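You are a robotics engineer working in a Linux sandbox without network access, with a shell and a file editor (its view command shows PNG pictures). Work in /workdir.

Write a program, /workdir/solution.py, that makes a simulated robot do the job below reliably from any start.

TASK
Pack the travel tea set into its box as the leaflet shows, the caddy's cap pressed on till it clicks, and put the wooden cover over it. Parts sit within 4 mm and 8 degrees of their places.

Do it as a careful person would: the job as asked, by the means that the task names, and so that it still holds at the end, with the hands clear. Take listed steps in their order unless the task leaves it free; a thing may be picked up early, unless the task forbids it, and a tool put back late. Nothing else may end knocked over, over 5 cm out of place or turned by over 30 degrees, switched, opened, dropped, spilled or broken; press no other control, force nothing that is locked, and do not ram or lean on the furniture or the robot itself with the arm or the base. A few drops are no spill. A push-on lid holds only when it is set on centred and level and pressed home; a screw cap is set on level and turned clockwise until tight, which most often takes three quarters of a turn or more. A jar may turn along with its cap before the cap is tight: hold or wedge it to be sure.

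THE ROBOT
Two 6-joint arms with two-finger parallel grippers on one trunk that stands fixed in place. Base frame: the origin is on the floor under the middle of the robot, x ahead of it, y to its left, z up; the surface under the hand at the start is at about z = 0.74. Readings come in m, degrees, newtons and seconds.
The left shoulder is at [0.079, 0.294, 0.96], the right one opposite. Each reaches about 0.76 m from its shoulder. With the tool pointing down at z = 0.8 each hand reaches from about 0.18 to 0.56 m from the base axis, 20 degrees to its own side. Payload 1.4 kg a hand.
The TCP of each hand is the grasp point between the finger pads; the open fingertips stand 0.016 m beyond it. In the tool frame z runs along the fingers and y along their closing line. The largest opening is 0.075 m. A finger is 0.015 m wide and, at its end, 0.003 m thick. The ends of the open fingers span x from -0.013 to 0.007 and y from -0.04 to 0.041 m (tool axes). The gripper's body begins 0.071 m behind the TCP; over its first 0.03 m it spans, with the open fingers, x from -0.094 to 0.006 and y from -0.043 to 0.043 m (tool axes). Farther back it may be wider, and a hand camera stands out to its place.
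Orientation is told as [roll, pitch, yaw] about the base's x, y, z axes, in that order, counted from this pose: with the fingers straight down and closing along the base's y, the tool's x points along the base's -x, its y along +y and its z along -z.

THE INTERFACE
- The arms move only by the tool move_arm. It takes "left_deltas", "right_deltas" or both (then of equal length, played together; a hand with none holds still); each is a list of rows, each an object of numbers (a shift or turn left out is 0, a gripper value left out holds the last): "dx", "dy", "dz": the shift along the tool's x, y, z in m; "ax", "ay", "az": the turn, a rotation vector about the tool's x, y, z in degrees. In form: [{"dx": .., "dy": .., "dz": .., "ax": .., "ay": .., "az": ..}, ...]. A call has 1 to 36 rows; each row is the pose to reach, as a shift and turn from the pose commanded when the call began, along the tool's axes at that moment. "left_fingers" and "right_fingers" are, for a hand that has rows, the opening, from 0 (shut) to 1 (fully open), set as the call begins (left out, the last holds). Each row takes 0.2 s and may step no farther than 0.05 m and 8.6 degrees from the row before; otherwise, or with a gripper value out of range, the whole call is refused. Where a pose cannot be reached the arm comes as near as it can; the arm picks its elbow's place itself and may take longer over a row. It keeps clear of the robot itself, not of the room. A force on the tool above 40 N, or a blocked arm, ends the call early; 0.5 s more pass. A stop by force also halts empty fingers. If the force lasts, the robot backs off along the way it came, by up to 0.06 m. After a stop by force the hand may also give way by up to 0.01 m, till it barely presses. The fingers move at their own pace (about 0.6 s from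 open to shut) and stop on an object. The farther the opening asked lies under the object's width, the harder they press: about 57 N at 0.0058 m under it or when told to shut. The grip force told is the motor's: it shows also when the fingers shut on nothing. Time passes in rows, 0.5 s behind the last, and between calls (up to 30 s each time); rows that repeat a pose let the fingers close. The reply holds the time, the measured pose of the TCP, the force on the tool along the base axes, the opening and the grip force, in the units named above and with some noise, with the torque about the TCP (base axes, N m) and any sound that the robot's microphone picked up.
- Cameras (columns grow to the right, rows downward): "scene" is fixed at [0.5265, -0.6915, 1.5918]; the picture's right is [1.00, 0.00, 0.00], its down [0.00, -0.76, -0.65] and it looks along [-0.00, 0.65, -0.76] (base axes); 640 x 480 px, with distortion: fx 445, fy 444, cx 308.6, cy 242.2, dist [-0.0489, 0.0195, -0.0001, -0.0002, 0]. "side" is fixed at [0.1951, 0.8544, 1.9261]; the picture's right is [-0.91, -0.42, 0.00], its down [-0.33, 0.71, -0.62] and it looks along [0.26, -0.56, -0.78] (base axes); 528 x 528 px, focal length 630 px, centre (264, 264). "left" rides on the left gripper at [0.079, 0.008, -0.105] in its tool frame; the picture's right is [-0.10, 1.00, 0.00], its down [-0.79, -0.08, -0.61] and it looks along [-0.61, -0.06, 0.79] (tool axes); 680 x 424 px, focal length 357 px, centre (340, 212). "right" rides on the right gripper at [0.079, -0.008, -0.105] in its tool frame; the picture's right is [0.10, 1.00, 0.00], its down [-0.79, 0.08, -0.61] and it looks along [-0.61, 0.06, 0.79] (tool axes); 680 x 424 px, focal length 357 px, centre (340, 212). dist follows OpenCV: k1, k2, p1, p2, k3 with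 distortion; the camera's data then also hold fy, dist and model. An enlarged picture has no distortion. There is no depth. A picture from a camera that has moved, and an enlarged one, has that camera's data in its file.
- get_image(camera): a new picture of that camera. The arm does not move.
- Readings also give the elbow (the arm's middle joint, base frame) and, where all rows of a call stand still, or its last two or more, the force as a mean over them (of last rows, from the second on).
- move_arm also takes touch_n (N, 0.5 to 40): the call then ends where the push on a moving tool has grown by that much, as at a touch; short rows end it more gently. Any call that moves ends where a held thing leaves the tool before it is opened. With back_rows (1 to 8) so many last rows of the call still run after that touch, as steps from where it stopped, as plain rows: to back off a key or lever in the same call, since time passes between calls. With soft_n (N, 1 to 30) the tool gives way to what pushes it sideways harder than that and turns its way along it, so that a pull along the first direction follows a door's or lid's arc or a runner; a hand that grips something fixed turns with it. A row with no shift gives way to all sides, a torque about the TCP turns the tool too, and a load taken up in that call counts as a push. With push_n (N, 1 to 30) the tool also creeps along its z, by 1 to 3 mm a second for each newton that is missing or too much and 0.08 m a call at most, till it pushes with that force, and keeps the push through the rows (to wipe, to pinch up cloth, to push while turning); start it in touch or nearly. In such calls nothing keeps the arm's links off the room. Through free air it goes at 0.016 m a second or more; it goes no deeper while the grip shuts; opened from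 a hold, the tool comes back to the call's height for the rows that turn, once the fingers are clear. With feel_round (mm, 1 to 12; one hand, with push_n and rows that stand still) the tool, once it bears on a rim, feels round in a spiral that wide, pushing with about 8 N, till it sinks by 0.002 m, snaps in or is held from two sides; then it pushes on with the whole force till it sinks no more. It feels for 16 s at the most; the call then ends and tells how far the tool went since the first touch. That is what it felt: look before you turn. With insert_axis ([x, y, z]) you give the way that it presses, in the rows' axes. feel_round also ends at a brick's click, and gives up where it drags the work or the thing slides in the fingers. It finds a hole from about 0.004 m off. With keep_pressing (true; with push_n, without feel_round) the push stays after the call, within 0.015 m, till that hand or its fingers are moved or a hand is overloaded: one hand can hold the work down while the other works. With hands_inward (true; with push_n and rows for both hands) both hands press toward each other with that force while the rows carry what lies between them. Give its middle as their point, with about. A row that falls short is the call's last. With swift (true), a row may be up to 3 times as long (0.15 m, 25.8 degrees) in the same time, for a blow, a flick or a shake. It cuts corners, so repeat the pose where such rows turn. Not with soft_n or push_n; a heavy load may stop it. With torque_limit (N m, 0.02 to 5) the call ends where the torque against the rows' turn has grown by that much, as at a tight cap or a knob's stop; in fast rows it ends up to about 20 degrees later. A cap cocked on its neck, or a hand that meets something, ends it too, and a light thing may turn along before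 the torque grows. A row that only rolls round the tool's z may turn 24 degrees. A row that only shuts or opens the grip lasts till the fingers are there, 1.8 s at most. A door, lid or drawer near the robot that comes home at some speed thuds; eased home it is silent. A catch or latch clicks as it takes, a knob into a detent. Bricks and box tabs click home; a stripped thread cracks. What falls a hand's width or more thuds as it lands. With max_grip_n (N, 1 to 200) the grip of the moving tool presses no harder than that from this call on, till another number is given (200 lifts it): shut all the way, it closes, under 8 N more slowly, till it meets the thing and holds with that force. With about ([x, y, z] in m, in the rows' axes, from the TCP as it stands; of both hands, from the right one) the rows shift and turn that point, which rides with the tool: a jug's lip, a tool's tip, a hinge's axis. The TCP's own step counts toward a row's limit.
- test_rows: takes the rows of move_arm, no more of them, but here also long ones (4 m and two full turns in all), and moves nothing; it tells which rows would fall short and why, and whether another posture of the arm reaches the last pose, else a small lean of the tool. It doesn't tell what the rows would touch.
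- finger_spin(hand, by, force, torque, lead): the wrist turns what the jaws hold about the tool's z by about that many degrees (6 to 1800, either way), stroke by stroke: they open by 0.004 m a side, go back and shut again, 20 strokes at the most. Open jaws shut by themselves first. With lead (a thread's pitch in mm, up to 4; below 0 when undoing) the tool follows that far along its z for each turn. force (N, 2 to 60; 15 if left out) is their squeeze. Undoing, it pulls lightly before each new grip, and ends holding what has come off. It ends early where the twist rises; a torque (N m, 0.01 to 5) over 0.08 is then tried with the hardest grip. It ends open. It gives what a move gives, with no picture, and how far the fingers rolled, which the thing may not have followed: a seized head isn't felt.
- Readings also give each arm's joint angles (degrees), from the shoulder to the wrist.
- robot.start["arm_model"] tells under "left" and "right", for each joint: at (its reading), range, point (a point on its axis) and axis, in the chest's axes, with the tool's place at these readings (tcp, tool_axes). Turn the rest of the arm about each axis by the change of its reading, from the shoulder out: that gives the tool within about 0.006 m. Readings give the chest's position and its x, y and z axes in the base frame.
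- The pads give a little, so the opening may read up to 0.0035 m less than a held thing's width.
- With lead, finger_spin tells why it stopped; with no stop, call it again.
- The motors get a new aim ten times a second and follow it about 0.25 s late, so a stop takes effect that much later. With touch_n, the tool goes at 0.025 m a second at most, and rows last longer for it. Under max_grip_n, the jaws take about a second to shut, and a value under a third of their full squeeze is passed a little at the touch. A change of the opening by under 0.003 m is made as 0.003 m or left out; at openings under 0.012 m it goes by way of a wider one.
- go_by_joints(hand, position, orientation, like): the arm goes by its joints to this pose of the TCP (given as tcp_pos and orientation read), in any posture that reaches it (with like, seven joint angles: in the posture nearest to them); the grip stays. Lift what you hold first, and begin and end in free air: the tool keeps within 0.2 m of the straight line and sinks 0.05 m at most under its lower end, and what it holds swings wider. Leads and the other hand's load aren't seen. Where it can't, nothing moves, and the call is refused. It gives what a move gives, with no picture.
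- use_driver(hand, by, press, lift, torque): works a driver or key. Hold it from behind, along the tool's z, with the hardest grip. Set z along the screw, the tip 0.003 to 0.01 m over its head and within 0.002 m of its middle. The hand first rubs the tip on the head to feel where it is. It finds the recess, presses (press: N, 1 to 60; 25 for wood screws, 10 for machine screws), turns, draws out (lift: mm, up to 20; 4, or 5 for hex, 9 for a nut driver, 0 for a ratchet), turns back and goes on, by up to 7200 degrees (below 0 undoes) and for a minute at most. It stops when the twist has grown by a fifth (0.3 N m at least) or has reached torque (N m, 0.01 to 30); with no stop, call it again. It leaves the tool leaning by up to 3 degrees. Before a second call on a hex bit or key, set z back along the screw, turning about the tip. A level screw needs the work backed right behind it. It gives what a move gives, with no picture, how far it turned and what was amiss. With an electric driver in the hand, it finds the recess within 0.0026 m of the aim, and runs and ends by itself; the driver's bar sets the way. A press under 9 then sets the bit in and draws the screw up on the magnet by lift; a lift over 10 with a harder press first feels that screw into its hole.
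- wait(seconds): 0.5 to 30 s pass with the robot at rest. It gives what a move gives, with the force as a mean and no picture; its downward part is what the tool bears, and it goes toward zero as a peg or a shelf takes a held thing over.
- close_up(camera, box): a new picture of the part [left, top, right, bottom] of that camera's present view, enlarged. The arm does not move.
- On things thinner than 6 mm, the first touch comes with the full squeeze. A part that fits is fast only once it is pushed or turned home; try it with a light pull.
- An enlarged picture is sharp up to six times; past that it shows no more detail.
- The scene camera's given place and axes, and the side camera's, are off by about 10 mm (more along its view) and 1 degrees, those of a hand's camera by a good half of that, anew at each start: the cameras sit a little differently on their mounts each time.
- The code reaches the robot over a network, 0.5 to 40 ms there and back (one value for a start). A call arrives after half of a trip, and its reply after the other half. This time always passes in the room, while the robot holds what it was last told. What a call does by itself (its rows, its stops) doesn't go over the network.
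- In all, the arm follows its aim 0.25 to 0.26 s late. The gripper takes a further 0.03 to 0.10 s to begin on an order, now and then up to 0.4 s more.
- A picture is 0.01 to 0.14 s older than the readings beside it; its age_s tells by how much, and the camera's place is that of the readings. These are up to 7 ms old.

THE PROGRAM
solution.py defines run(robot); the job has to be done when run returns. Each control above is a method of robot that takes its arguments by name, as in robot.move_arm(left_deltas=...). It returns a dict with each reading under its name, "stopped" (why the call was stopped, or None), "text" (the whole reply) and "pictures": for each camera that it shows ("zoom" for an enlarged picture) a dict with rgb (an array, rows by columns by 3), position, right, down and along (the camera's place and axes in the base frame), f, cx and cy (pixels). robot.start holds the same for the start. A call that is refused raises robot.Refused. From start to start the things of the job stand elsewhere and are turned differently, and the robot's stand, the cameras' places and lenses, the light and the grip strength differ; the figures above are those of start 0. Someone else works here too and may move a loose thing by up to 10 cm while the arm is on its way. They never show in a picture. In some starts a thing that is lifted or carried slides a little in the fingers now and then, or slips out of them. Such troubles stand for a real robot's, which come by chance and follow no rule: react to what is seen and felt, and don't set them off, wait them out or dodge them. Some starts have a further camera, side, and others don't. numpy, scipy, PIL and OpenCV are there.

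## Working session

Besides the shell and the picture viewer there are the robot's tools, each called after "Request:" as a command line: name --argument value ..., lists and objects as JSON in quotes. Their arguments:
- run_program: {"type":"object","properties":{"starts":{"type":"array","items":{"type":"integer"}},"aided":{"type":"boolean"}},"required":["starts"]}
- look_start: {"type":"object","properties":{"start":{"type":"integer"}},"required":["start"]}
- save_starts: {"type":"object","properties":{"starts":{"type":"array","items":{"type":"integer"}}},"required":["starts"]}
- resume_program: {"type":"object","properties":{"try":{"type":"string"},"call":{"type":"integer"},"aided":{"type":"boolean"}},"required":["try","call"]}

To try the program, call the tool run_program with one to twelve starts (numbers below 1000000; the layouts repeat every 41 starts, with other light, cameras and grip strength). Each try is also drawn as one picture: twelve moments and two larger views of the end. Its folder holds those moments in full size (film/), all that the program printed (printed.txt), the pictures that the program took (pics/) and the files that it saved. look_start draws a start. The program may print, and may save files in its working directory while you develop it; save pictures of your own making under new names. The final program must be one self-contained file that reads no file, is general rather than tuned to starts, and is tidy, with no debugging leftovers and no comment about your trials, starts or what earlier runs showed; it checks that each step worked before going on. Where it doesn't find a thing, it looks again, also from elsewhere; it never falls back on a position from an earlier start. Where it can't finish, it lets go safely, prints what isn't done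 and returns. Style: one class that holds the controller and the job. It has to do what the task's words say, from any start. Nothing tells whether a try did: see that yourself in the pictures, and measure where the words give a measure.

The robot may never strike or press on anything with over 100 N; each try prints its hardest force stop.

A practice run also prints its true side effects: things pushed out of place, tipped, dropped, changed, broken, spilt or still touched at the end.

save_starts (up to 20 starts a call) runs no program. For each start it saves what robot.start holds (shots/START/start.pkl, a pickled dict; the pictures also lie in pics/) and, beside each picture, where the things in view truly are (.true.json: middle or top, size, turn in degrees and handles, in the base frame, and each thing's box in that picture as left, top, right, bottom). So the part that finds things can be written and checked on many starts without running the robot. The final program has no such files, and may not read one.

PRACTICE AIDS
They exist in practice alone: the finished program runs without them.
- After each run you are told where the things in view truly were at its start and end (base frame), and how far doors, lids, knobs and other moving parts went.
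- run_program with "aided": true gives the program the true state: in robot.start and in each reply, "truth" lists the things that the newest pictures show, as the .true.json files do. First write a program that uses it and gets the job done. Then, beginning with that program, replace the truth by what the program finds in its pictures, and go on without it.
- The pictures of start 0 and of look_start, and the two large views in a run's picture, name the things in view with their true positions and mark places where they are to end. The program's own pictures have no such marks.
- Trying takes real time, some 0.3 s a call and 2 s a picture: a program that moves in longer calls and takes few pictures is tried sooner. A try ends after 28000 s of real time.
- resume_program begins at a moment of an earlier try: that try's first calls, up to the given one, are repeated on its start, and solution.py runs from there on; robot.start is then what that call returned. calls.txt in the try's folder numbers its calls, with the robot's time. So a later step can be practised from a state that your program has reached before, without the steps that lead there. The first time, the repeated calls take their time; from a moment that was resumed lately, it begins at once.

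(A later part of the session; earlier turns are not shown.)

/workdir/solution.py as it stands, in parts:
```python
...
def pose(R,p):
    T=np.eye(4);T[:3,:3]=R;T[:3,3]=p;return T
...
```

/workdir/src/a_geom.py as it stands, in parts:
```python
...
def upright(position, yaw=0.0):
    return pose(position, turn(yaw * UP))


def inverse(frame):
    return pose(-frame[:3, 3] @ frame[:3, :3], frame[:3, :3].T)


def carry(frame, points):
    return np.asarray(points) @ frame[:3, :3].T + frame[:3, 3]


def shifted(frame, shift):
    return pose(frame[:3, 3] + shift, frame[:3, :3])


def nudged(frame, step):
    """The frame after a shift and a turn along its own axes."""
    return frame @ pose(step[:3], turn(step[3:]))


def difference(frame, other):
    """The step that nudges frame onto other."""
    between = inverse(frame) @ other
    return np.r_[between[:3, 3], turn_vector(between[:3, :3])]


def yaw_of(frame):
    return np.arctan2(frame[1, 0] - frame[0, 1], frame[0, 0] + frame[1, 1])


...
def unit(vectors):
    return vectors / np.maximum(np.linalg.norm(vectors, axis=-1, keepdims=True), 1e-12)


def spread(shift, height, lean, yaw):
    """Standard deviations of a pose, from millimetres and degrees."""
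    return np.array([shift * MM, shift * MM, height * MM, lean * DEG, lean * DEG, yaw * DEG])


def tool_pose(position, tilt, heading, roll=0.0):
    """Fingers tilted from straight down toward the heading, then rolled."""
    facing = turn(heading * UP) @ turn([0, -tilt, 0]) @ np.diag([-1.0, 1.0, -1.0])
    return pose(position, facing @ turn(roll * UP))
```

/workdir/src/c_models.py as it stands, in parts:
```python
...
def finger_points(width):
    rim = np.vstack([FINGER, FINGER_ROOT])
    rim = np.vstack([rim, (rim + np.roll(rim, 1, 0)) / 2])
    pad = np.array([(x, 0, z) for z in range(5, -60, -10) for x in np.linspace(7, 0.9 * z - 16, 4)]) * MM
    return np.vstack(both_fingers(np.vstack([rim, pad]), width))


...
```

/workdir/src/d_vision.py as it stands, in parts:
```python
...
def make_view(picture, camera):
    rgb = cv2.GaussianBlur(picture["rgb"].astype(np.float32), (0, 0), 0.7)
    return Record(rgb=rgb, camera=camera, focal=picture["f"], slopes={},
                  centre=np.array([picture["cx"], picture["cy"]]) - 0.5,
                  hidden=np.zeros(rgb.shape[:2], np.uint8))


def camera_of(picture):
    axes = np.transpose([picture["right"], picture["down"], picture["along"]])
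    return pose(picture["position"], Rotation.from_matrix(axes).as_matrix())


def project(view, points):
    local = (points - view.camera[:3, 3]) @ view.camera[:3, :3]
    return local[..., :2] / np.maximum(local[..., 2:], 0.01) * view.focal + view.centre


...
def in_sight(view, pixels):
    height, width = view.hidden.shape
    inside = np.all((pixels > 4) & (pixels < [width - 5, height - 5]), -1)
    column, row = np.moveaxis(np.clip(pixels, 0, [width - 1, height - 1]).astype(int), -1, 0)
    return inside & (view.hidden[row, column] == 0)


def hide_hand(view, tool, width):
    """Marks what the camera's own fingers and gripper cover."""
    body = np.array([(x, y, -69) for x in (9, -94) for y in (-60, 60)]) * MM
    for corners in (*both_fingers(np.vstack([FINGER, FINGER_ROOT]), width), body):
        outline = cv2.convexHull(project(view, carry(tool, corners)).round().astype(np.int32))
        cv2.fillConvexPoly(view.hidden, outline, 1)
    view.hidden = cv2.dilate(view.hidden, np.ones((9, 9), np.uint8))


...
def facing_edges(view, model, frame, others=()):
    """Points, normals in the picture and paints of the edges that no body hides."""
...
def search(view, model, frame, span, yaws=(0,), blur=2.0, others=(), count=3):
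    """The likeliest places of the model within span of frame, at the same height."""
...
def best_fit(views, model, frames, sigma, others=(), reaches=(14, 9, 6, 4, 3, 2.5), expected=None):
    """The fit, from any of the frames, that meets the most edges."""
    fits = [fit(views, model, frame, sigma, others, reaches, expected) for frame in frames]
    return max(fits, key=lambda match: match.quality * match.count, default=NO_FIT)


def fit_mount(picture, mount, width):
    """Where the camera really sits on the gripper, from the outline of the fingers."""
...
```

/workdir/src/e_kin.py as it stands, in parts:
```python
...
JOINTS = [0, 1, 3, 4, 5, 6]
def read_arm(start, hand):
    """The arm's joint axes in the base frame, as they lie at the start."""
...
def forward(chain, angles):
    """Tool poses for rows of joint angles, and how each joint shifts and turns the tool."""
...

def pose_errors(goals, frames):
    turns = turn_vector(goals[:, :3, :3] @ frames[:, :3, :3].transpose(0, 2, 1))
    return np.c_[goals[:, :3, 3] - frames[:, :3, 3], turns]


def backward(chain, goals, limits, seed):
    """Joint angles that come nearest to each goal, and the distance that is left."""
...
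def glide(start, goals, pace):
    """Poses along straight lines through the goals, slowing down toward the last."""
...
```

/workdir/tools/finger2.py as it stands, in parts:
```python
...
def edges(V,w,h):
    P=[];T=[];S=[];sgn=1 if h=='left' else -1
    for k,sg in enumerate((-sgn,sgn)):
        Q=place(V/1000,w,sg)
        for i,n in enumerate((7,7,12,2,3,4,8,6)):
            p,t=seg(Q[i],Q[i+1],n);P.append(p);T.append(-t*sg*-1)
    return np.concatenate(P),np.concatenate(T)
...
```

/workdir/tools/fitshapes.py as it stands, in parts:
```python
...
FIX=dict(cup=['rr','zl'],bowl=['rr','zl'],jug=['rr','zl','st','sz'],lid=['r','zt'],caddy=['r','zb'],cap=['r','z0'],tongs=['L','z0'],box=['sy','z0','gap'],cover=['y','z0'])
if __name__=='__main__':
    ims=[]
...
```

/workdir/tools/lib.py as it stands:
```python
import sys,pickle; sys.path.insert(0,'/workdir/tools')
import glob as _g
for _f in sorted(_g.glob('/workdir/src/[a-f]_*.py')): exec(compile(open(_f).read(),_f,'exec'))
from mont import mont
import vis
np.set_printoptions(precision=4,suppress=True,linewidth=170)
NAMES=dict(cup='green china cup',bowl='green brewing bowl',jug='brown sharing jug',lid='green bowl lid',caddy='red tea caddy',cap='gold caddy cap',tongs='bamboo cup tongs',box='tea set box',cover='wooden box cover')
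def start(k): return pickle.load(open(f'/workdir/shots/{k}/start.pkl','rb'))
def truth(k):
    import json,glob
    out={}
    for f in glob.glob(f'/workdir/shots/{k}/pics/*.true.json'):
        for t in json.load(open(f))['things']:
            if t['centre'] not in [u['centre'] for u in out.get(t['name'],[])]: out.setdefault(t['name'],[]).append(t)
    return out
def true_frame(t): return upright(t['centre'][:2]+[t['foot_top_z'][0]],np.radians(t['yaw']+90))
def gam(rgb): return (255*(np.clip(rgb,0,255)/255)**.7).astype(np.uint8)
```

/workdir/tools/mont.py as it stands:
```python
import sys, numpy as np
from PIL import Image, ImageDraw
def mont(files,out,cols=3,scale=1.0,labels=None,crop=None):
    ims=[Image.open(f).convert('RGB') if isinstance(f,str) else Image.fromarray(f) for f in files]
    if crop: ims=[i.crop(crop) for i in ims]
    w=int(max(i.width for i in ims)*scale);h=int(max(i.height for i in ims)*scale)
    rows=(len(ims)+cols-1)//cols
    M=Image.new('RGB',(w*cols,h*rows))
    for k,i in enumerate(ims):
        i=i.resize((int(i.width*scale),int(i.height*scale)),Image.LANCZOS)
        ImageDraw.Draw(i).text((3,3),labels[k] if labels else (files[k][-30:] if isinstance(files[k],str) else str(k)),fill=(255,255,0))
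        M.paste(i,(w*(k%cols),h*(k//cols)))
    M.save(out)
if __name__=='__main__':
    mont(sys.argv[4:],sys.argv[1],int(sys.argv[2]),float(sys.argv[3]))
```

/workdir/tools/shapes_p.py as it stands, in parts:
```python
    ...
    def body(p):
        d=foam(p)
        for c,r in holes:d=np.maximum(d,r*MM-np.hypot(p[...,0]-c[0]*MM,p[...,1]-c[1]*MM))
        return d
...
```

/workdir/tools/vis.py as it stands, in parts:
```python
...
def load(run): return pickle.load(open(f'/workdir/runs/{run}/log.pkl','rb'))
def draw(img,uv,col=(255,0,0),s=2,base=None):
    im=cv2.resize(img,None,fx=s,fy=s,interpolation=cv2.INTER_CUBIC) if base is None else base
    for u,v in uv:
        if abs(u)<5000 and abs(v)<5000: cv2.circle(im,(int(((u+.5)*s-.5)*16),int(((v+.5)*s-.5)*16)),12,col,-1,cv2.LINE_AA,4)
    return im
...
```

View /workdir/view/m.png

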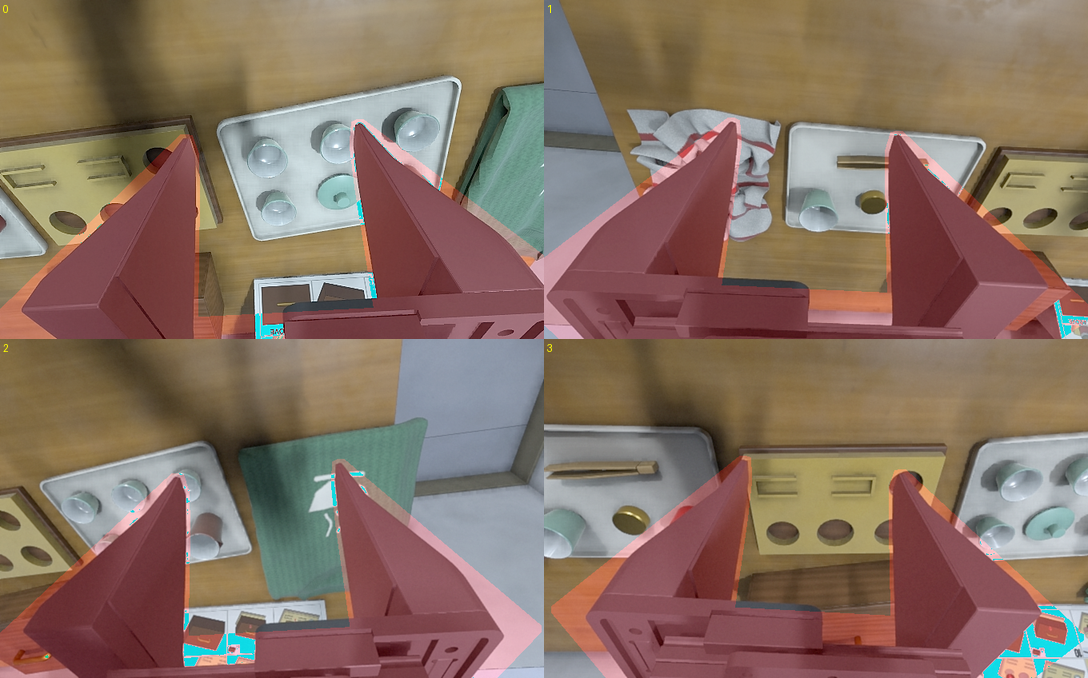

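```bash
cd /workdir; sed -i 's/body = np.array(\[(x, y, -69) for x in (9, -94)/body = np.array([(x, y, -66) for x in (9, -94)/' src/d_vision.py
cat > src/f_job.py <<'E'


# --------------------------------------------------------------------- job

TABLE, TRAY, ABOVE_PARTS = 0.74, 0.744, 0.822
FRICTION = np.array([0.2, 0.8, 0.38, 0.25, 0.3, 0.3]) * DEG
BACKLASH = np.array([0.1, 0, 0, 0, 0.09, 0.09]) * DEG
SIGHT = unit(np.array([-0.45, 0, 0.89]))

# How each part is held: height and width where the pads meet it, how far that spot
# lies behind the fingertips, the opening before, all in mm, and the squeeze in N.
GRASPS = {kind: Record(height=height * MM, width=width * MM, bite=bite * MM, opening=opening * MM, force=force)
          for kind, (height, width, bite, opening, force) in dict(
              bowl=(49, 64, 13, 75, 25), lid=(25, 18, 8, 40, 25), jug=(61, 56, 14, 75, 25), cup=(31, 50, 9, 68, 20),
              caddy=(39, 46, 13, 64, 30), cap=(11, 46, 7, 62, 40), tongs=(16, 16, 7, 36, 20)).items()}

# Where each part sits on its base, the height at which it enters and the play there, in mm.
SEATS = {pair: Record(frame=pose(np.r_[spot, height] * MM), depth=(entry - height) * MM, play=play * MM)
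         for pair, (spot, height, entry, play) in {
             ("bowl", "box"): (HOLES["bowl"][0], SLAB_TOP, FOAM_TOP, 3),
             ("lid", "bowl"): ((0, 0), 44, 50, 2),
             ("jug", "box"): (HOLES["jug"][0], SLAB_TOP, FOAM_TOP, 2.5),
             ("cup", "box"): (HOLES["cup"][0], SLAB_TOP, FOAM_TOP, 3),
             ("cup", "cup"): ((0, 0), 7, 32, 3),
             ("caddy", "box"): (HOLES["caddy"][0], SLAB_TOP, FOAM_TOP, 1.2),
             ("cap", "caddy"): ((0, 0), 49.4, 59.5, 1.2),
             ("tongs", "box"): (CRADLE, FOAM_TOP, CRADLE_TOP, 1.8)}.items()}

LEAFLET = [("bowl", "box"), ("lid", "bowl"), ("jug", "box"), ("cup", "box"), *[("cup", "cup")] * 3,
           ("caddy", "box"), ("cap", "caddy"), ("tongs", "box")]
KEYED = ("jug", "tongs", "cover")


class Trouble(Exception):
    """A step didn't work out."""


class Packer:
    """Drives the two arms and packs the box."""

    def __init__(self, robot):
        self.robot = robot
        self.arms = [self.make_arm("left", 1), self.make_arm("right", -1)]
        self.box = Record(kind="box", frame=upright((0.49, -0.05, TABLE)), base=None)
        self.things = []
        self.sightings = []
        self.note(robot.start)

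    # ---- the arms

    def make_arm(self, hand, side):
        chain = read_arm(self.robot.start, hand)
        mount = inverse(chain.tool) @ camera_of(self.robot.start["pictures"][hand])
        return Record(hand=hand, side=side, chain=chain, told_mount=mount, mount=mount, errors=np.zeros(12),
                      angles=chain.zero, command=chain.zero, slack=np.zeros(6), sag=np.zeros(6),
                      friction=FRICTION, load=None, grip=None)

    def note(self, reply):
        for arm in self.arms:
            roll_pitch_yaw = Rotation.from_euler("xyz", reply[f"{arm.hand}_orientation"], degrees=True)
            told = pose(reply[f"{arm.hand}_tcp_pos"], roll_pitch_yaw.as_matrix() @ np.diag([-1, 1, -1]))
            self.track(arm, np.array(reply[f"{arm.hand}_joint angles"])[JOINTS] * DEG, 0.03 * DEG, told, 0.04 * DEG)
            arm.width = reply[f"{arm.hand}_width"]

    def track(self, arm, angles, angle_noise, told, turn_noise):
        """Blends joint readings and a told pose, and works out where the tool really is."""
        frames, effects = forward(arm.chain, angles)
        weights = 1 / np.repeat([0.12 * MM, turn_noise], 3)
        slopes, misses = effects[0] * weights[:, None], pose_errors(told[None], frames)[0] * weights
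        angles = angles + np.linalg.solve(slopes.T @ slopes + np.eye(6) / angle_noise ** 2, slopes.T @ misses)
        arm.slack = np.clip(arm.slack + angles - arm.angles, -BACKLASH, BACKLASH)
        arm.angles = angles
        arm.tool = true_tools(arm.chain, angles - arm.slack, arm.errors)[0]

    def solve(self, arm, tools, margin=1.5 * DEG, seed=None):
        """Joint angles that really bring the tool to these poses, and the distance left to each."""
        offsets, flange = arm.errors[:6], nudged(np.eye(4), arm.errors[6:])
        limits = arm.chain.limits + [margin, -margin] + offsets[:, None]
        seed = arm.angles if seed is None else seed
        angles, left = backward(arm.chain, np.array(tools) @ inverse(flange), limits, seed + offsets)
        return angles - offsets, left

    def send(self, arm, commands, opening=None, **options):
        """Commands rows of joint angles; tells whether all of them ran."""
        rows = [arm.command]
        for command in np.clip(commands, *(arm.chain.limits + np.array([0.3, -0.3]) * DEG).T):
            step = difference(*forward(arm.chain, [rows[-1], command])[0])
            pieces = 1 + int(max(np.linalg.norm(step[:3]) / 0.04, np.linalg.norm(step[3:]) / (7 * DEG)))
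            rows += list(np.linspace(rows[-1], command, pieces + 1)[1:])
        if opening is not None:
            options[f"{arm.hand}_fingers"] = float(np.clip(opening / OPENING, 0, 1))
        for first in range(0, len(rows) - 1, 36):
            start, *aims = forward(arm.chain, rows[first:first + 37])[0]
            steps = [difference(start, aim) / np.repeat([1, DEG], 3) for aim in aims]
            deltas = [dict(zip(("dx", "dy", "dz", "ax", "ay", "az"), map(float, step))) for step in steps]
            self.reply = self.robot.move_arm(**{f"{arm.hand}_deltas": deltas}, **options)
            self.note(self.reply)
            arm.command = rows[first + len(aims)]
            if self.reply["stopped"]:
                arm.command = arm.angles
                return False
        return True

    def drive(self, arm, path, opening=None, touching=False):
        """Takes the joints along a path, leading each by its friction and backlash."""
        before, last, slack = arm.angles, arm.angles - arm.slack, arm.slack
        leads = np.array([-arm.friction, arm.friction]) + arm.sag
        lead, heading, commands = np.clip(arm.command - arm.angles, *leads + [[-0.3 * DEG], [0.3 * DEG]]), np.zeros(6), []
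        for angles in path:
            way = np.sign(angles - last) * (np.abs(angles - last) > 0.025 * DEG)
            lead = np.where(way > 0, np.maximum(lead, leads[1]), np.where(way < 0, np.minimum(lead, leads[0]), lead))
            last, heading = np.where(way, angles, last), np.where(way, way, heading)
            slack = np.where(way, way * BACKLASH, slack)
            commands.append(last + slack + lead)
        if not self.send(arm, commands + commands[-1:], opening):
            raise Trouble(f"the {arm.hand} arm was stopped: {self.reply['stopped']}")
        lag = arm.command - arm.angles
        if touching:
            return
        if np.any(np.abs(lag - arm.sag) > arm.friction + 3 * DEG):
            arm.command = arm.angles
            raise Trouble(f"the {arm.hand} arm fell short")
        moved = (heading != 0) & (np.abs(arm.angles - before) > 0.08 * DEG)
        arm.sag = np.where(moved, lag - heading * arm.friction, np.clip(arm.sag, lag - arm.friction, lag + arm.friction))

    def move(self, arm, *goals, pace=0.028, within=None, opening=None, touching=False):
        """Moves the tool along straight lines, and corrects it until it is within the given distance."""
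        path, left = self.solve(arm, glide(arm.tool, goals, pace))
        if left[-1] > 3 * MM or left.max() > 15 * MM:
            raise Trouble(f"the {arm.hand} arm can't reach there")
        self.drive(arm, path, opening, touching)
        for _ in range(3):
            if within is None or np.linalg.norm(arm.tool[:3, 3] - goals[-1][:3, 3]) < within:
                break
            self.drive(arm, path[-1:])

    def trim(self, arm, point, shift):
        """Shifts a carried point sideways by the wrist alone, whose joints stick the least."""
        effects = forward(arm.chain, arm.angles + arm.errors[:6])[1][0].T
        slopes = (effects[:, :3] + np.cross(effects[:, 3:], point - arm.tool[:3, 3]))[3:5, :2].T
        step = np.zeros(6)
        step[3:5] = np.linalg.solve(slopes.T @ slopes + 0.02 ** 2 * np.eye(2), slopes.T @ shift[:2])
        self.drive(arm, [arm.angles - arm.slack + step])

    def set_fingers(self, arm, opening, force=200):
        if not self.send(arm, [arm.command], opening, max_grip_n=force):
            raise Trouble(f"the {arm.hand} hand was stopped: {self.reply['stopped']}")

    def clearance(self, arm, tools, width, skip=(), load=None):
        """How far hand and load keep from the table and the things, at each of the tool poses."""
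        fingers = finger_points(width)
        if load:
            fingers = np.vstack([fingers, carry(arm.grip, SHAPES[load.kind].edges[::4, :3])])
        tools = np.array(tools)
        points = np.vstack([fingers, BULK]) @ tools[:, :3, :3].transpose(0, 2, 1) + tools[:, None, :3, 3]
        gaps = points[..., 2] - np.r_[np.full(len(fingers), TRAY - 10 * MM), np.full(len(BULK), TRAY + 15 * MM)]
        for thing in self.things:
            if thing is not load and not any(thing is other for other in skip):
                gaps = np.minimum(gaps, SHAPES[thing.kind].body(carry(inverse(thing.frame), points)))
        return gaps.min(1)

    def travel(self, arm, goal, opening=None, within=None):
        """Goes up, across and down, no higher than is needed to clear everything."""
        width = max(arm.width, opening or 0)
        for level in max(arm.tool[2, 3], goal[2, 3]) + np.arange(0, 0.2, 0.012):
            way = [shifted(end, (level - end[2, 3]) * UP) for end in (arm.tool, goal)]
            if self.clearance(arm, glide(way[0], way[1:], 0.015), width, load=arm.load).min() > 0.018:
                break
        way = [corner for corner, end in zip(way, (arm.tool, goal)) if corner[2, 3] > end[2, 3] + MM]
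        self.move(arm, *way, goal, opening=opening, within=within)

    def park(self, arm):
        self.travel(arm, tool_pose((0.29, arm.side * 0.44, 0.97), 10 * DEG, arm.side * 25 * DEG))

    def take_turn(self, arm):
        """Gets the other arm out of this one's way."""
        other = self.other(arm)
        if other.tool[0, 3] > 0.32 or other.side * other.tool[1, 3] < 0.4:
            self.park(other)

    def other(self, arm):
        return self.arms[arm is self.arms[0]]

    def bearing(self, arm, point):
        x, y, _ = point - arm.chain.points[0]
        return np.arctan2(y, x)

    # ---- looking

    def look(self, arm, zoom=None):
        """A view from the hand's camera; zoom is a point to enlarge."""
        if zoom is None:
            picture = self.robot.get_image(camera=arm.hand)["pictures"][arm.hand]
        else:
            whole = make_view(self.robot.start["pictures"][arm.hand], arm.tool @ arm.mount)
            half = whole.centre / 3
            middle = np.clip(project(whole, zoom), half, 5 * half)
            window = [float(value) for value in (*(middle - half), *(middle + half))]
            picture = self.robot.close_up(camera=arm.hand, box=window)["pictures"]["zoom"]
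        self.track(arm, arm.angles, 0.3 * DEG, camera_of(picture) @ inverse(arm.told_mount), 0.02 * DEG)
        view = make_view(picture, arm.tool @ arm.mount)
        hide_hand(view, arm.tool, arm.width)
        return view

    def look_at(self, arm, point, distance, tilt=0, swing=0, roll=0, opening=0.0):
        """Looks at a point from as steeply above as the arm can; angles are in degrees."""
        heading = self.bearing(arm, point) + swing * DEG
        tools = [tool_pose((0, 0, 0), angle * DEG, heading, roll * DEG) for angle in range(tilt, 56, 4)]
        tools = [shifted(tool, point - carry(tool, arm.told_mount[:3, 3] + distance * SIGHT)) for tool in tools]
        tools = [shifted(tool, max(0, ABOVE_PARTS + 0.03 - tool[2, 3]) * UP) for tool in tools]
        usable = (self.solve(arm, tools, 6 * DEG)[1] < MM) & (self.clearance(arm, tools, OPENING) > 0.02)
        if not usable.any():
            raise Trouble(f"the {arm.hand} hand finds no place to look from")
        self.take_turn(arm)
        self.travel(arm, tools[usable.argmax()], opening)
        return self.look(arm)

    def bodies(self, *skip):
        return [(SHAPES[thing.kind], thing.frame) for thing in self.things if not any(thing is other for other in skip)]

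    # ---- calibration

    def calibrate(self):
        for arm in self.arms:
            arm.mount, quality = fit_mount(self.robot.start["pictures"][arm.hand], arm.told_mount, arm.width)
            self.park(arm)
            if quality < 0.7:
                picture = self.robot.get_image(camera=arm.hand)["pictures"][arm.hand]
                arm.mount, quality = fit_mount(picture, arm.told_mount, arm.width)
            if quality < 0.6:
                raise Trouble(f"the {arm.hand} camera doesn't make out its fingers")
        for arm in self.arms:
            self.find_box(arm)
            for distance, tilt, swing, roll in ((0.28, 20, -40, 0), (0.25, 36, -15, 0), (0.25, 36, 20, 0),
                                                (0.3, 0, 40, 0), (0.28, 20, 0, -40), (0.28, 20, 0, 40)):
                try:
                    self.sight_box(arm, self.look_at(arm, self.box.frame[:3, 3], distance, tilt, swing, roll), 0.04)
                except Trouble:
                    continue
            if sum(sighting.arm is arm for sighting in self.sightings) < 4:
                raise Trouble(f"the {arm.hand} camera got too few views of the box")
            self.feel_friction(arm)
        self.things.append(self.box)

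    def find_box(self, arm):
        for shift in ((0, 0, 0), (0, 0.12, 0), (0, -0.12, 0), (-0.08, 0, 0)):
            guess = shifted(self.box.frame, shift)
            if self.sight_box(arm, self.look_at(arm, guess[:3, 3], 0.38, 12), 0.16, guess):
                return
        raise Trouble("the box is nowhere to be seen")

    def sight_box(self, arm, view, span, guess=None):
        """Adds a view of the box to the calibration, if the box is found in it."""
        guess, model, sigma = self.box.frame if guess is None else guess, SHAPES["box"], spread(30, 30, 5, 8)
        match = best_fit([view], model, [guess], sigma)
        if match.quality < 0.7:
            places = search(view, model, guess, span, np.array([-12, -6, 0, 6, 12]) * DEG, 4.0, count=4)
            match = best_fit([view], model, places, sigma, reaches=(24, 18, 14, 10, 7, 5, 4, 3, 2.5))
        if match.quality < 0.7 or match.seen < 0.4:
            return False
        self.sightings.append(Record(arm=arm, angles=arm.angles - arm.slack, tool=inverse(match.frame) @ arm.tool))
        self.fit_arms()
        return True

    def fit_arms(self):
        """Finds the joint and flange errors of both arms, and the box, that explain all sightings."""
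        prior = np.r_[np.full(6, 3 * DEG), spread(3, 3, 1.5, 1.5)]
        noise = spread(0.7, 0.7, 0.15, 0.15)

        def box_at(values):
            return upright((*values[24:26], TABLE), values[26])

        def misses(values):
            rows = [values[:24] / np.tile(prior, 2)]
            for arm, errors in zip(self.arms, values[:24].reshape(2, 12)):
                own = [sighting for sighting in self.sightings if sighting.arm is arm]
                if own:
                    seen = box_at(values) @ np.array([sighting.tool for sighting in own])
                    rows.append(pose_errors(seen, true_tools(arm.chain, [s.angles for s in own], errors)) / noise)
            return np.concatenate([row.ravel() for row in rows])
        values = np.r_[self.arms[0].errors, self.arms[1].errors, self.box.frame[:2, 3], yaw_of(self.box.frame)]
        values = least_squares(misses, values, x_scale=0.01, loss="soft_l1", f_scale=2).x
        self.box.frame = box_at(values)
        for arm, errors in zip(self.arms, values[:24].reshape(2, 12)):
            arm.errors = errors
            arm.tool = true_tools(arm.chain, arm.angles - arm.slack, errors)[0]

    def feel_friction(self, arm):
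        """Swings all joints slowly to and fro to see how far they trail their commands."""
        middle, lags = arm.command, []
        for end in (-2, 2, -2):
            way = middle + end * DEG * np.array([1, 1, -1, 1, 1, 1]) - arm.command
            self.send(arm, [arm.command + share * way for share in (0.4, 0.7, 0.88, 0.96, 1, 1)])
            lags.append(arm.command - arm.angles)
        arm.friction, arm.sag = np.abs(lags[2] - lags[1]) / 2, (lags[1] + lags[2]) / 2

    def run(self):
        self.calibrate()


def run(robot):
    Packer(robot).run()
E
python - <<'E'
p='/workdir/src/e_kin.py'; s=open(p).read()
s=s.replace('''def pose_errors(goals, frames):''','''def true_tools(chain, angles, errors):
    """Tool poses of an arm with six joint offsets and a displaced flange."""
    return forward(chain, np.add(angles, errors[:6]))[0] @ nudged(np.eye(4), errors[6:])


def pose_errors(goals, frames):''')
open(p,'w').write(s)
E
cat > tools/devtail.py <<'E'


# ======== development wrapper ========
import pickle, time
np.set_printoptions(precision=2, suppress=True, linewidth=200)
LOG = []
class Spy:
    def __init__(s, r): s.r = r; s.start = r.start; s.Refused = r.Refused; s.n = 0; s.truth = r.start.get('truth'); s.t = 0; s.seen_text = set()
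    def __getattr__(s, name):
        f = getattr(s.r, name)
        def call(**kw):
            out = f(**kw); s.n += 1; s.t = out.get('t', s.t)
            if out.get('truth'): s.truth = out['truth']
            extra = [l for l in out['text'].split('\n') if l and not l.startswith(('t:', 'left_', 'right_', 'chest', 'picture', 'Picture'))]
            if name == 'move_arm' and (extra or out['stopped']): print(f'   [{s.n}] !!', out['stopped'], extra)
            LOG.append(dict(what='call', n=s.n, name=name, kw={k: v for k, v in kw.items() if 'deltas' not in k}, out={k: v for k, v in out.items() if k not in ('pictures',)}))
            return out
        return call
_fit = fit
def fit(views, model, frame, sigma, others=(), reaches=(9, 6, 4, 3, 2.5), expected=None):
    m = _fit(views, model, frame, sigma, others, reaches, expected)
    kind = {id(v): k for k, v in SHAPES.items()}
    LOG.append(dict(what='fit', n=getattr(views[0], 'n', 0), kind=kind.get(id(model)), start=frame, sigma=sigma, others=[(kind.get(id(a)), b) for a, b in others], reaches=reaches, expected=expected, match=m))
    return m
class Dev(Packer):
    def say(self, *a): print(f'[{self.robot.n}]', *a)
    def look(self, arm, zoom=None):
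        v = super().look(arm, zoom); v.n = self.robot.n
        LOG.append(dict(what='view', n=v.n, hand=arm.hand, zoom=zoom is not None, camera=v.camera, focal=v.focal, centre=v.centre, tool=arm.tool, width=arm.width, angles=arm.angles, command=arm.command,
                        things=[(t.kind, t.frame) for t in self.things], box=self.box.frame, truth=self.robot.truth, grip=arm.grip, load=arm.load and arm.load.kind))
        return v
    def drive(self, arm, path, *a, **k):
        before = arm.angles - arm.slack; sag = arm.sag
        try: return super().drive(arm, path, *a, **k)
        finally:
            goal = true_tools(arm.chain, path[-1], arm.errors)[0]
            LOG.append(dict(what='drive', n=self.robot.n, hand=arm.hand, before=before, path=np.array(path), after=arm.angles - arm.slack, lag=arm.command - arm.angles, sag=sag, friction=arm.friction, miss=arm.tool[:3, 3] - goal[:3, 3]))
    def true(self, kind, near=None):
        ts = [t for t in (self.robot.truth or []) if t['name'] == NAMES[kind]]
        if near is not None: ts.sort(key=lambda t: np.linalg.norm(np.array(t['centre']) - near[:3, 3]))
        return ts[0] if ts else None
    def versus(self, kind, frame):
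        t = self.true(kind, frame)
        if not t: return ''
        return f"true-belief {(np.r_[t['centre'][:2], t['foot_top_z'][0]] - frame[:3, 3]) / MM} tilt {t['tilt']} yaw {t['yaw'] + 90 - yaw_of(frame) / DEG:.1f}"
NAMES = dict(cup='green china cup', bowl='green brewing bowl', jug='brown sharing jug', lid='green bowl lid', caddy='red tea caddy', cap='gold caddy cap', tongs='bamboo cup tongs', box='tea set box', cover='wooden box cover')
#HOOKS
def run(robot):
    t0 = time.time(); p = Dev(Spy(robot))
    try: p.run()
    finally:
        print('real', round(time.time() - t0), 'cpu', round(time.process_time()), 'sim', p.robot.t, 'calls', p.robot.n)
        for e in LOG:
            if e['what'] == 'fit': e['match'] = vars(e['match'])
        pickle.dump(dict(log=LOG, arms=[{k: v for k, v in vars(a).items() if k not in ('load', 'chain', 'home')} for a in p.arms], start={k: v for k, v in robot.start.items() if k != 'pictures'}), open('dev.pkl', 'wb'))
E
cat > tools/hooks.py <<'E'
def _calibrate(self):
    Packer.calibrate(self)
    for arm in self.arms:
        own = [s for s in self.sightings if s.arm is arm]
        e = pose_errors(self.box.frame @ np.array([s.tool for s in own]), true_tools(arm.chain, [s.angles for s in own], arm.errors))
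        self.say(arm.hand, len(own), 'rms', np.sqrt((e ** 2).mean(0)) / np.repeat([MM, DEG], 3), 'off', arm.errors[:6] / DEG, 'fric', arm.friction / DEG)
    self.say('box', self.box.frame[:3, 3] / MM, self.versus('box', self.box.frame))
Dev.calibrate = _calibrate
E
cat > tools/build.sh <<'E'
#!/bin/bash
cd /workdir
cat src/[a-g]_*.py > solution.py
if [ "$1" != clean ]; then python - "$@" <<'P'
import sys
s=open('tools/devtail.py').read().replace('#HOOKS',open('tools/hooks.py').read()+''.join(open(f).read() for f in sys.argv[1:]))
open('solution.py','a').write(s)
P
fi
python -m py_compile solution.py && wc -l solution.py
E
chmod +x tools/build.sh; sed -i 's/\[a-f\]_/[a-g]_/' tools/lib.py; tools/build.sh
```

```text
986 solution.py
```

Request:
run_program --starts '[1,5]' --aided true

```text
start 1: the program ran to its end; ended at 90 s after 37 calls; force stops 0; side effects: none; picture: runs/007_start1/film.png
truly, at the start (base frame, m): tea set box middle [0.47, -0.106, 0.756], turned -88.0 degrees; green brewing bowl middle [0.506, -0.505, 0.769], turned 0.0 degrees; green bowl lid middle [0.501, 0.215, 0.758], turned 5.0 degrees; brown sharing jug middle [0.488, 0.306, 0.775], turned -85.0 degrees; green china cup middle [0.506, 0.123, 0.76], turned 5.0 degrees; green china cup middle [0.399, 0.295, 0.76], turned 5.0 degrees; green china cup middle [0.405, 0.206, 0.76], turned 5.0 degrees; green china cup middle [0.416, 0.116, 0.76], turned 5.0 degrees; red tea caddy middle [0.5, -0.323, 0.774], turned 0.0 degrees; bamboo cup tongs middle [0.415, -0.415, 0.752], turned -86.0 degrees; wooden box cover middle [0.702, -0.109, 0.801], turned -81.0 degrees; gold caddy cap middle [0.502, -0.41, 0.752], turned 0.0 degrees; green t-shirt middle [0.523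, 0.518, 0.746], its own corners (two of the hem, then the upper outer ends) [[0.681, 0.567, 0.749], [0.68, 0.474, 0.749], [0.578, 0.42, 0.75], [0.578, 0.617, 0.737]], the middle of its top edge [0.706, 0.521, 0.742], 27% lying open; cream tea tray middle [0.47, -0.415, 0.747], turned -90.0 degrees; cream tea tray middle [0.465, 0.211, 0.747], turned -85.0 degrees
truly, at the end (base frame, m): tea set box middle [0.47, -0.106, 0.756], turned -88.0 degrees; green brewing bowl middle [0.506, -0.505, 0.769], turned 0.0 degrees; green bowl lid middle [0.501, 0.215, 0.758], turned 5.0 degrees; brown sharing jug middle [0.488, 0.306, 0.775], turned -85.0 degrees; green china cup middle [0.506, 0.123, 0.76], turned 5.0 degrees; green china cup middle [0.399, 0.295, 0.76], turned 5.0 degrees; green china cup middle [0.405, 0.206, 0.76], turned 5.0 degrees; green china cup middle [0.416, 0.116, 0.76], turned 5.0 degrees; red tea caddy middle [0.5, -0.323, 0.774], turned 0.0 degrees; bamboo cup tongs middle [0.415, -0.415, 0.752], turned -86.0 degrees; wooden box cover middle [0.702, -0.109, 0.801], turned -81.0 degrees; gold caddy cap middle [0.502, -0.41, 0.752], turned 0.0 degrees; green t-shirt middle [0.523, 0.518, 0.746], its own corners (two of the hem, then the upper outer ends) [[0.681, 0.567, 0.749], [0.68, 0.474, 0.749], [0.578, 0.42, 0.75], [0.578, 0.617, 0.737]], the middle of its top edge [0.706, 0.521, 0.742], 27% lying open; cream tea tray middle [0.47, -0.415, 0.747], turned -90.0 degrees; cream tea tray middle [0.465, 0.211, 0.747], turned -85.0 degrees
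   [1] !! None ["left joints allow a turn about the tool's z of: [120.0, -130.0]"]
   [2] !! None ["right joints allow a turn about the tool's z of: [130.0, -110.0]"]
   [3] !! None ["left joints allow a turn about the tool's z of: [120.0, -120.0]"]
   [5] !! None ["left joints allow a turn about the tool's z of: [70.0, -170.0]"]
   [7] !! None ["left joints allow a turn about the tool's z of: [100.0, -130.0]"]
   [9] !! None ["left joints allow a turn about the tool's z of: [150.0, -90.0]"]
   [11] !! None ["left joints allow a turn about the tool's z of: [0.0, -60.0]"]
   [13] !! None ["left joints allow a turn about the tool's z of: [170.0, -70.0]"]
   [15] !! None ["left joints allow a turn about the tool's z of: [80.0, -160.0]"]
   [17] !! None ["left joints allow a turn about the tool's z of: [80.0, -160.0]"]
   [18] !! None ["left joints allow a turn about the tool's z of: [80.0, -160.0]"]
   [19] !! None ["left joints allow a turn about the tool's z of: [80.0, -160.0]"]
   [20] !! None ["left joints allow a turn about the tool's z of: [120.0, -120.0]"]
   [21] !! None ["right joints allow a turn about the tool's z of: [120.0, -120.0]"]
   [23] !! None ["right joints allow a turn about the tool's z of: [60.0, -170.0]"]
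   [25] !! None ["right joints allow a turn about the tool's z of: [100.0, -140.0]"]
   [27] !! None ["right joints allow a turn about the tool's z of: [150.0, -90.0]"]
   [29] !! None ["right joints allow a turn about the tool's z of: [170.0, -70.0]"]
   [31] !! None ["right joints allow a turn about the tool's z of: [170.0, -70.0]"]
   [33] !! None ["right joints allow a turn about the tool's z of: [80.0, -160.0]"]
   [35] !! None ["right joints allow a turn about the tool's z of: [80.0, -160.0]"]
   [36] !! None ["right joints allow a turn about the tool's z of: [70.0, -160.0]"]
   [37] !! None ["right joints allow a turn about the tool's z of: [80.0, -160.0]"]
[37] left 7 rms [0.82 1.17 1.73 0.27 0.19 0.13] off [-1.39  1.66 -1.49  4.03  0.35 -3.63] fric [0.29 0.72 0.44 0.46 0.41 0.4 ]
[37] right 7 rms [2.3  1.78 1.45 0.1  0.51 0.43] off [ 0.74  0.38  0.02 -1.03  0.05  2.84] fric [0.3  0.71 0.58 0.46 0.5  0.49]
[37] box [471.06 -97.91 740.  ] true-belief [-1.06 -8.09  0.  ] tilt 0 yaw -0.8
real 106 cpu 10 sim 89.5 calls 37

start 5: the program ran to its end; ended at 91 s after 37 calls; force stops 0; side effects: none; picture: runs/007_start5/film.png
truly, at the start (base frame, m): tea set box middle [0.46, -0.06, 0.756], turned -90.0 degrees; green brewing bowl middle [0.509, -0.442, 0.769], turned 0.0 degrees; green bowl lid middle [0.506, 0.245, 0.758], turned 0.0 degrees; brown sharing jug middle [0.502, 0.337, 0.775], turned -90.0 degrees; green china cup middle [0.502, 0.153, 0.76], turned 0.0 degrees; green china cup middle [0.412, 0.335, 0.76], turned 0.0 degrees; green china cup middle [0.41, 0.245, 0.76], turned 0.0 degrees; green china cup middle [0.412, 0.155, 0.76], turned 0.0 degrees; red tea caddy middle [0.503, -0.26, 0.774], turned 0.0 degrees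; bamboo cup tongs middle [0.418, -0.352, 0.752], turned -86.0 degrees; wooden box cover middle [0.703, -0.083, 0.801], turned -83.0 degrees; gold caddy cap middle [0.505, -0.347, 0.752], turned 0.0 degrees; cream tea tray middle [0.47, 0.245, 0.747], turned -90.0 degrees; cream tea tray middle [0.473, -0.352, 0.747], turned -90.0 degrees
truly, at the end (base frame, m): tea set box middle [0.46, -0.06, 0.756], turned -90.0 degrees; green brewing bowl middle [0.509, -0.442, 0.769], turned 0.0 degrees; green bowl lid middle [0.506, 0.245, 0.758], turned 0.0 degrees; brown sharing jug middle [0.502, 0.337, 0.775], turned -90.0 degrees; green china cup middle [0.502, 0.153, 0.76], turned 0.0 degrees; green china cup middle [0.412, 0.335, 0.76], turned 0.0 degrees; green china cup middle [0.41, 0.245, 0.76], turned 0.0 degrees; green china cup middle [0.412, 0.155, 0.76], turned 0.0 degrees; red tea caddy middle [0.503, -0.26, 0.774], turned 0.0 degrees; bamboo cup tongs middle [0.418, -0.352, 0.752], turned -86.0 degrees; wooden box cover middle [0.703, -0.083, 0.801], turned -83.0 degrees; gold caddy cap middle [0.505, -0.347, 0.752], turned 0.0 degrees; cream tea tray middle [0.473, -0.352, 0.747], turned -90.0 degrees; cream tea tray middle [0.47, 0.245, 0.747], turned -90.0 degrees; green t-shirt middle [0.523, 0.568, 0.746], its own corners (two of the hem, then the upper outer ends) [[0.681, 0.617, 0.749], [0.68, 0.524, 0.75], [0.578, 0.47, 0.75], [0.578, 0.667, 0.737]], the middle of its top edge [0.706, 0.571, 0.742], 27% lying open
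   [1] !! None ["left joints allow a turn about the tool's z of: [120.0, -130.0]"]
   [2] !! None ["right joints allow a turn about the tool's z of: [130.0, -110.0]"]
   [3] !! None ["left joints allow a turn about the tool's z of: [120.0, -120.0]"]
   [5] !! None ["left joints allow a turn about the tool's z of: [70.0, -170.0]"]
   [7] !! None ["left joints allow a turn about the tool's z of: [100.0, -140.0]"]
   [9] !! None ["left joints allow a turn about the tool's z of: [140.0, -90.0]"]
   [11] !! None ["left joints allow a turn about the tool's z of: [160.0, -70.0]"]
   [13] !! None ["left joints allow a turn about the tool's z of: [160.0, -80.0]"]
   [15] !! None ["left joints allow a turn about the tool's z of: [70.0, -160.0]"]
   [17] !! None ["left joints allow a turn about the tool's z of: [70.0, -170.0]"]
   [18] !! None ["left joints allow a turn about the tool's z of: [70.0, -160.0]"]
   [19] !! None ["left joints allow a turn about the tool's z of: [70.0, -170.0]"]
   [20] !! None ["left joints allow a turn about the tool's z of: [110.0, -130.0]"]
   [21] !! None ["right joints allow a turn about the tool's z of: [120.0, -120.0]"]
   [23] !! None ["right joints allow a turn about the tool's z of: [60.0, -180.0]"]
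   [25] !! None ["right joints allow a turn about the tool's z of: [100.0, -140.0]"]
   [27] !! None ["right joints allow a turn about the tool's z of: [150.0, -90.0]"]
   [29] !! None ["right joints allow a turn about the tool's z of: [160.0, -80.0]"]
   [31] !! None ["right joints allow a turn about the tool's z of: [160.0, -80.0]"]
   [33] !! None ["right joints allow a turn about the tool's z of: [70.0, -170.0]"]
   [35] !! None ["right joints allow a turn about the tool's z of: [70.0, -160.0]"]
   [36] !! None ["right joints allow a turn about the tool's z of: [70.0, -170.0]"]
   [37] !! None ["right joints allow a turn about the tool's z of: [70.0, -160.0]"]
[37] left 7 rms [0.48 0.47 0.65 0.05 0.07 0.17] off [0.25 0.16 0.72 1.41 0.58 1.82] fric [0.27 0.74 0.33 0.22 0.44 0.3 ]
[37] right 7 rms [0.25 0.44 0.72 0.08 0.07 0.24] off [-0.6   0.13  0.6   2.   -0.27 -0.83] fric [0.37 0.66 0.49 0.5  0.41 0.23]
[37] box [451.18 -62.59 740.  ] true-belief [8.82 2.59 0.  ] tilt 0 yaw 0.4
real 109 cpu 10 sim 90.8 calls 37
```

```bash
cd /workdir; python - <<'E'
p='tools/devtail.py'; s=open(p).read()
s=s.replace("not l.startswith(('t:', 'left_', 'right_', 'chest', 'picture', 'Picture'))","not l.startswith(('t:', 'left_', 'right_', 'chest', 'picture', 'Picture', 'left joints allow', 'right joints allow'))")
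open(p,'w').write(s)
E
cat > tools/dv.py <<'E'
from lib import *
import glob,os
from PIL import Image
class Run:
    def __init__(s,name):
        s.dir=sorted(glob.glob(f'/workdir/runs/{name}*'))[-1]; d=pickle.load(open(s.dir+'/dev.pkl','rb')); s.log=d['log']; s.arms={a['hand']:Record(**a) for a in d['arms']}; s.start=d['start']
        s.views={e['n']:e for e in s.log if e['what']=='view'}
    def of(s,what): return [e for e in s.log if e['what']==what]
    def rgb(s,n): return np.array(Image.open(glob.glob(f'{s.dir}/pics/{n:03d}_*.png')[0]).convert('RGB'))
    def view(s,n):
        e=s.views[n]; v=make_view(dict(rgb=s.rgb(n),f=e['focal'],cx=e['centre'][0]+.5,cy=e['centre'][1]+.5),e['camera']); hide_hand(v,e['tool'],e['width']); return v
    def fits(s,n): return [e for e in s.log if e['what']=='fit' and e['n']==n and e['kind']]
    def overlay(s,n,scale=1,which=None):
        v=s.view(n); im=cv2.resize(gam(s.rgb(n)),None,fx=scale,fy=scale,interpolation=cv2.INTER_CUBIC); best=[]
        for e in sorted(s.fits(n),key=lambda e:-e['match']['quality']*e['match']['count']):
            m=e['match']
            if m['count'] and not any(b['kind']==e['kind'] and np.linalg.norm(b['match']['frame'][:3,3]-m['frame'][:3,3])<(0.2 if e['kind'] in('box','cover') else 0.006 if e['kind']=='cup' else 0.02) for b in best) and (which is None or e['kind'] in which): best.append(e)
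        for k,e in enumerate(best[:12]):
            m=e['match']; dots(im,v,SHAPES[e['kind']],m['frame'],[(SHAPES[a],b) for a,b in e['others'] if a],scale,COL[k%6])
            cv2.putText(im,f"{e['kind']} q{m['quality']:.2f} s{m['seen']:.2f} n{m['count']}",(4,28+14*k),0,0.45,COL[k%6],1,cv2.LINE_AA)
        return im
    def show(s,ns,cols=3,scale=0.8,zoom=1,which=None,crop=None): mont([s.overlay(n,zoom,which) for n in ns],'/workdir/view/m.png',cols,scale,[str(n) for n in ns],crop)
COL=[(255,0,0),(0,255,255),(255,0,255),(255,255,0),(0,255,0),(80,120,255)]
def dots(im,v,model,frame,others=(),scale=1,col=(255,0,0)):
    P,_,_=facing_edges(v,model,frame,others); px=project(v,carry(frame,P)); vis.draw(im,px[in_sight(v,px)],col,scale,im); return im
U=np.repeat([MM,DEG],3)
if __name__=='__main__':
    R=Run(sys.argv[1]); ns=[int(a) for a in sys.argv[2:]] or list(R.views); R.show(ns,*( (1,1,2) if len(ns)==1 else (2,1) if len(ns)<=4 else (3,0.8) if len(ns)<=12 else (4,0.62)))
E
cd tools; python dv.py 007_start1; python - <<'E'
from dv import *
R=Run('007_start1')
for n,e in R.views.items(): print(n,e['hand'],(e['angles']/DEG).round(0),((e['command']-e['angles'])/DEG).round(2),e['tool'][:3,3])
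for e in R.of('drive'): print(e['n'],len(e['path']),(e['miss']/MM).round(1),((e['after']-e['path'][-1])/DEG).round(2))
E
```

```text
4 left [40. 31. 70. 66. 90.  1.] [ 0.04 -0.52  0.49 -0.44 -0.29 -0.63] [0.3757 0.0295 0.9538]
6 left [ 37.  49.  62.  52.  74. -46.] [-0.16  0.5   0.7  -0.56 -0.08 -0.25] [ 0.4501 -0.0079  0.8554]
8 left [ 41.  29. 102.  11.  78. -13.] [ 0.13  0.69  0.05 -0.11  0.12  0.12] [ 0.4022 -0.0222  0.8507]
10 left [ 54.  32.  97.  15. 106.  27.] [ 0.15  0.59 -0.24  0.28  0.27  0.41] [ 0.3678 -0.0726  0.8542]
12 left [52. 63. 28. 76. 98. 50.] [-0.24  0.99 -0.05  0.75 -0.22  0.44] [ 0.3689 -0.1056  0.8912]
14 left [46. 41. 75. 41. 90. 45.] [-0.23  0.71  0.42 -0.68 -0.46 -0.32] [ 0.3782 -0.075   0.8608]
16 left [ 46.  39.  80.  37.  89. -36.] [-0.29 -1.08  0.54 -0.25 -0.15 -0.69] [ 0.4169 -0.0331  0.8603]
22 right [ 27.   6. 105.  58.  90.   1.] [-0.    0.22  0.65 -0.47 -0.29 -0.23] [ 0.3299 -0.1614  0.9497]
24 right [ 39.  24. 103.  40. 107.  49.] [ 0.17  0.82  0.09 -0.05  0.44  0.3 ] [ 0.3749 -0.0761  0.8605]
26 right [ 36.   9. 130.   8. 106.  18.] [-0.11  0.47  0.52 -0.38 -0.27 -0.22] [ 0.3738 -0.1121  0.8514]
28 right [ 19.   8. 132.   6.  76. -25.] [-0.35  0.1  -0.18  0.31 -0.75 -0.61] [ 0.3987 -0.1622  0.85  ]
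30 right [ 25.  38.  71.  71.  90. -43.] [ 0.14  0.64 -0.46  0.16  0.36 -0.46] [ 0.4401 -0.1463  0.9044]
32 right [ 26.  16. 115.  29.  91. -43.] [ 0.19  0.51  0.21 -0.24  0.11  0.19] [ 0.4028 -0.1592  0.8602]
34 right [ 27.  18. 111.  32.  91.  38.] [ 0.15 -0.75  0.48 -0.4   0.28  0.55] [ 0.3858 -0.0991  0.8683]
1 15 [ 0.   0.4 -1.9] [ 0.22  0.25  0.19 -0.24  0.43 -0.11]
2 17 [ 0.6 -0.7 -1.5] [-0.09  0.76 -0.41  0.24 -0.07 -0.1 ]
3 22 [-2.  -1.1  4.8] [ 0.1  -0.55 -0.24  0.45 -0.42  0.25]
5 21 [ 0.9  1.5 -4. ] [-0.25  0.67 -0.33  0.2  -0.22 -0.45]
7 11 [-1.8  1.4 -1.8] [ 0.11 -0.25  0.81 -0.53  0.35  0.23]
9 13 [ 0.4 -2.1  1.7] [ 0.12  0.03 -0.35 -0.   -0.03 -0.22]
11 15 [ 1.7 -2.3  4.1] [-0.05 -0.35 -0.22 -0.39 -0.17 -0.01]
13 10 [-3.1  4.3 -3.9] [0.   0.22 0.23 0.92 0.27 0.16]
15 21 [ 0.8 -2.3 -0.9] [-0.01  0.3  -0.27 -0.34 -0.32  0.26]
20 33 [-1.3 -1.2  0.1] [ 0.    0.1  -0.12  0.54 -0.07  0.22]
21 17 [-1.3  1.2  0.7] [ 0.28 -0.25  0.13  0.01 -0.1  -0.14]
23 19 [-0.2 -1.   0.8] [-0.18 -0.58  0.68 -0.54 -0.15  0.08]
25 10 [ 1.1 -0.2 -0.4] [-0.08  0.36 -0.43  0.32  0.09 -0.07]
27 12 [-0.3  0.5 -1.7] [ 0.24  0.32 -0.03 -0.13  0.46  0.43]
29 18 [-1.3  0.7  2.3] [-0.03 -0.52  0.25  0.07 -0.51 -0.17]
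31 14 [-0.4 -0.8 -1.3] [ 0.03  0.16  0.11 -0.06  0.25 -0.03]
33 21 [1.2 0.1 3.2] [-0.05 -0.33 -0.28  0.23 -0.04 -0.35]Traceback (most recent call last):
  File "/workdir/tools/dv.py", line 28, in <module>
    R=Run(sys.argv[1]); ns=[int(a) for a in sys.argv[2:]] or list(R.views); R.show(ns,*( (1,1,2) if len(ns)==1 else (2,1) if len(ns)<=4 else (3,0.8) if len(ns)<=12 else (4,0.62)))
                                                                            ~~~~~~^^^^^^^^^^^^^^^^^^^^^^^^^^^^^^^^^^^^^^^^^^^^^^^^^^^^^^^^^^^^^^^^^^^^^^^^^^^^^^^^^^^^^^^^^^^^^^^^^
  File "/workdir/tools/dv.py", line 22, in show
    def show(s,ns,cols=3,scale=0.8,zoom=1,which=None,crop=None): mont([s.overlay(n,zoom,which) for n in ns],'/workdir/view/m.png',cols,scale,[str(n) for n in ns],crop)
                                                                       ~~~~~~~~~^^^^^^^^^^^^^^
  File "/workdir/tools/dv.py", line 14, in overlay
    v=s.view(n); im=cv2.resize(gam(s.rgb(n)),None,fx=scale,fy=scale,interpolation=cv2.INTER_CUBIC); best=[]
  File "/workdir/tools/dv.py", line 11, in view
    e=s.views[n]; v=make_view(dict(rgb=s.rgb(n),f=e['focal'],cx=e['centre'][0]+.5,cy=e['centre'][1]+.5),e['camera']); hide_hand(v,e['tool'],e['width']); return v
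                                       ~~~~~^^^
  File "/workdir/tools/dv.py", line 9, in rgb
    def rgb(s,n): return np.array(Image.open(glob.glob(f'{s.dir}/pics/{n:03d}_*.png')[0]).convert('RGB'))
                                             ~~~~~~~~~~~~~~~~~~~~~~~~~~~~~~~~~~~~~~~~^^^
IndexError: list index out of range
```

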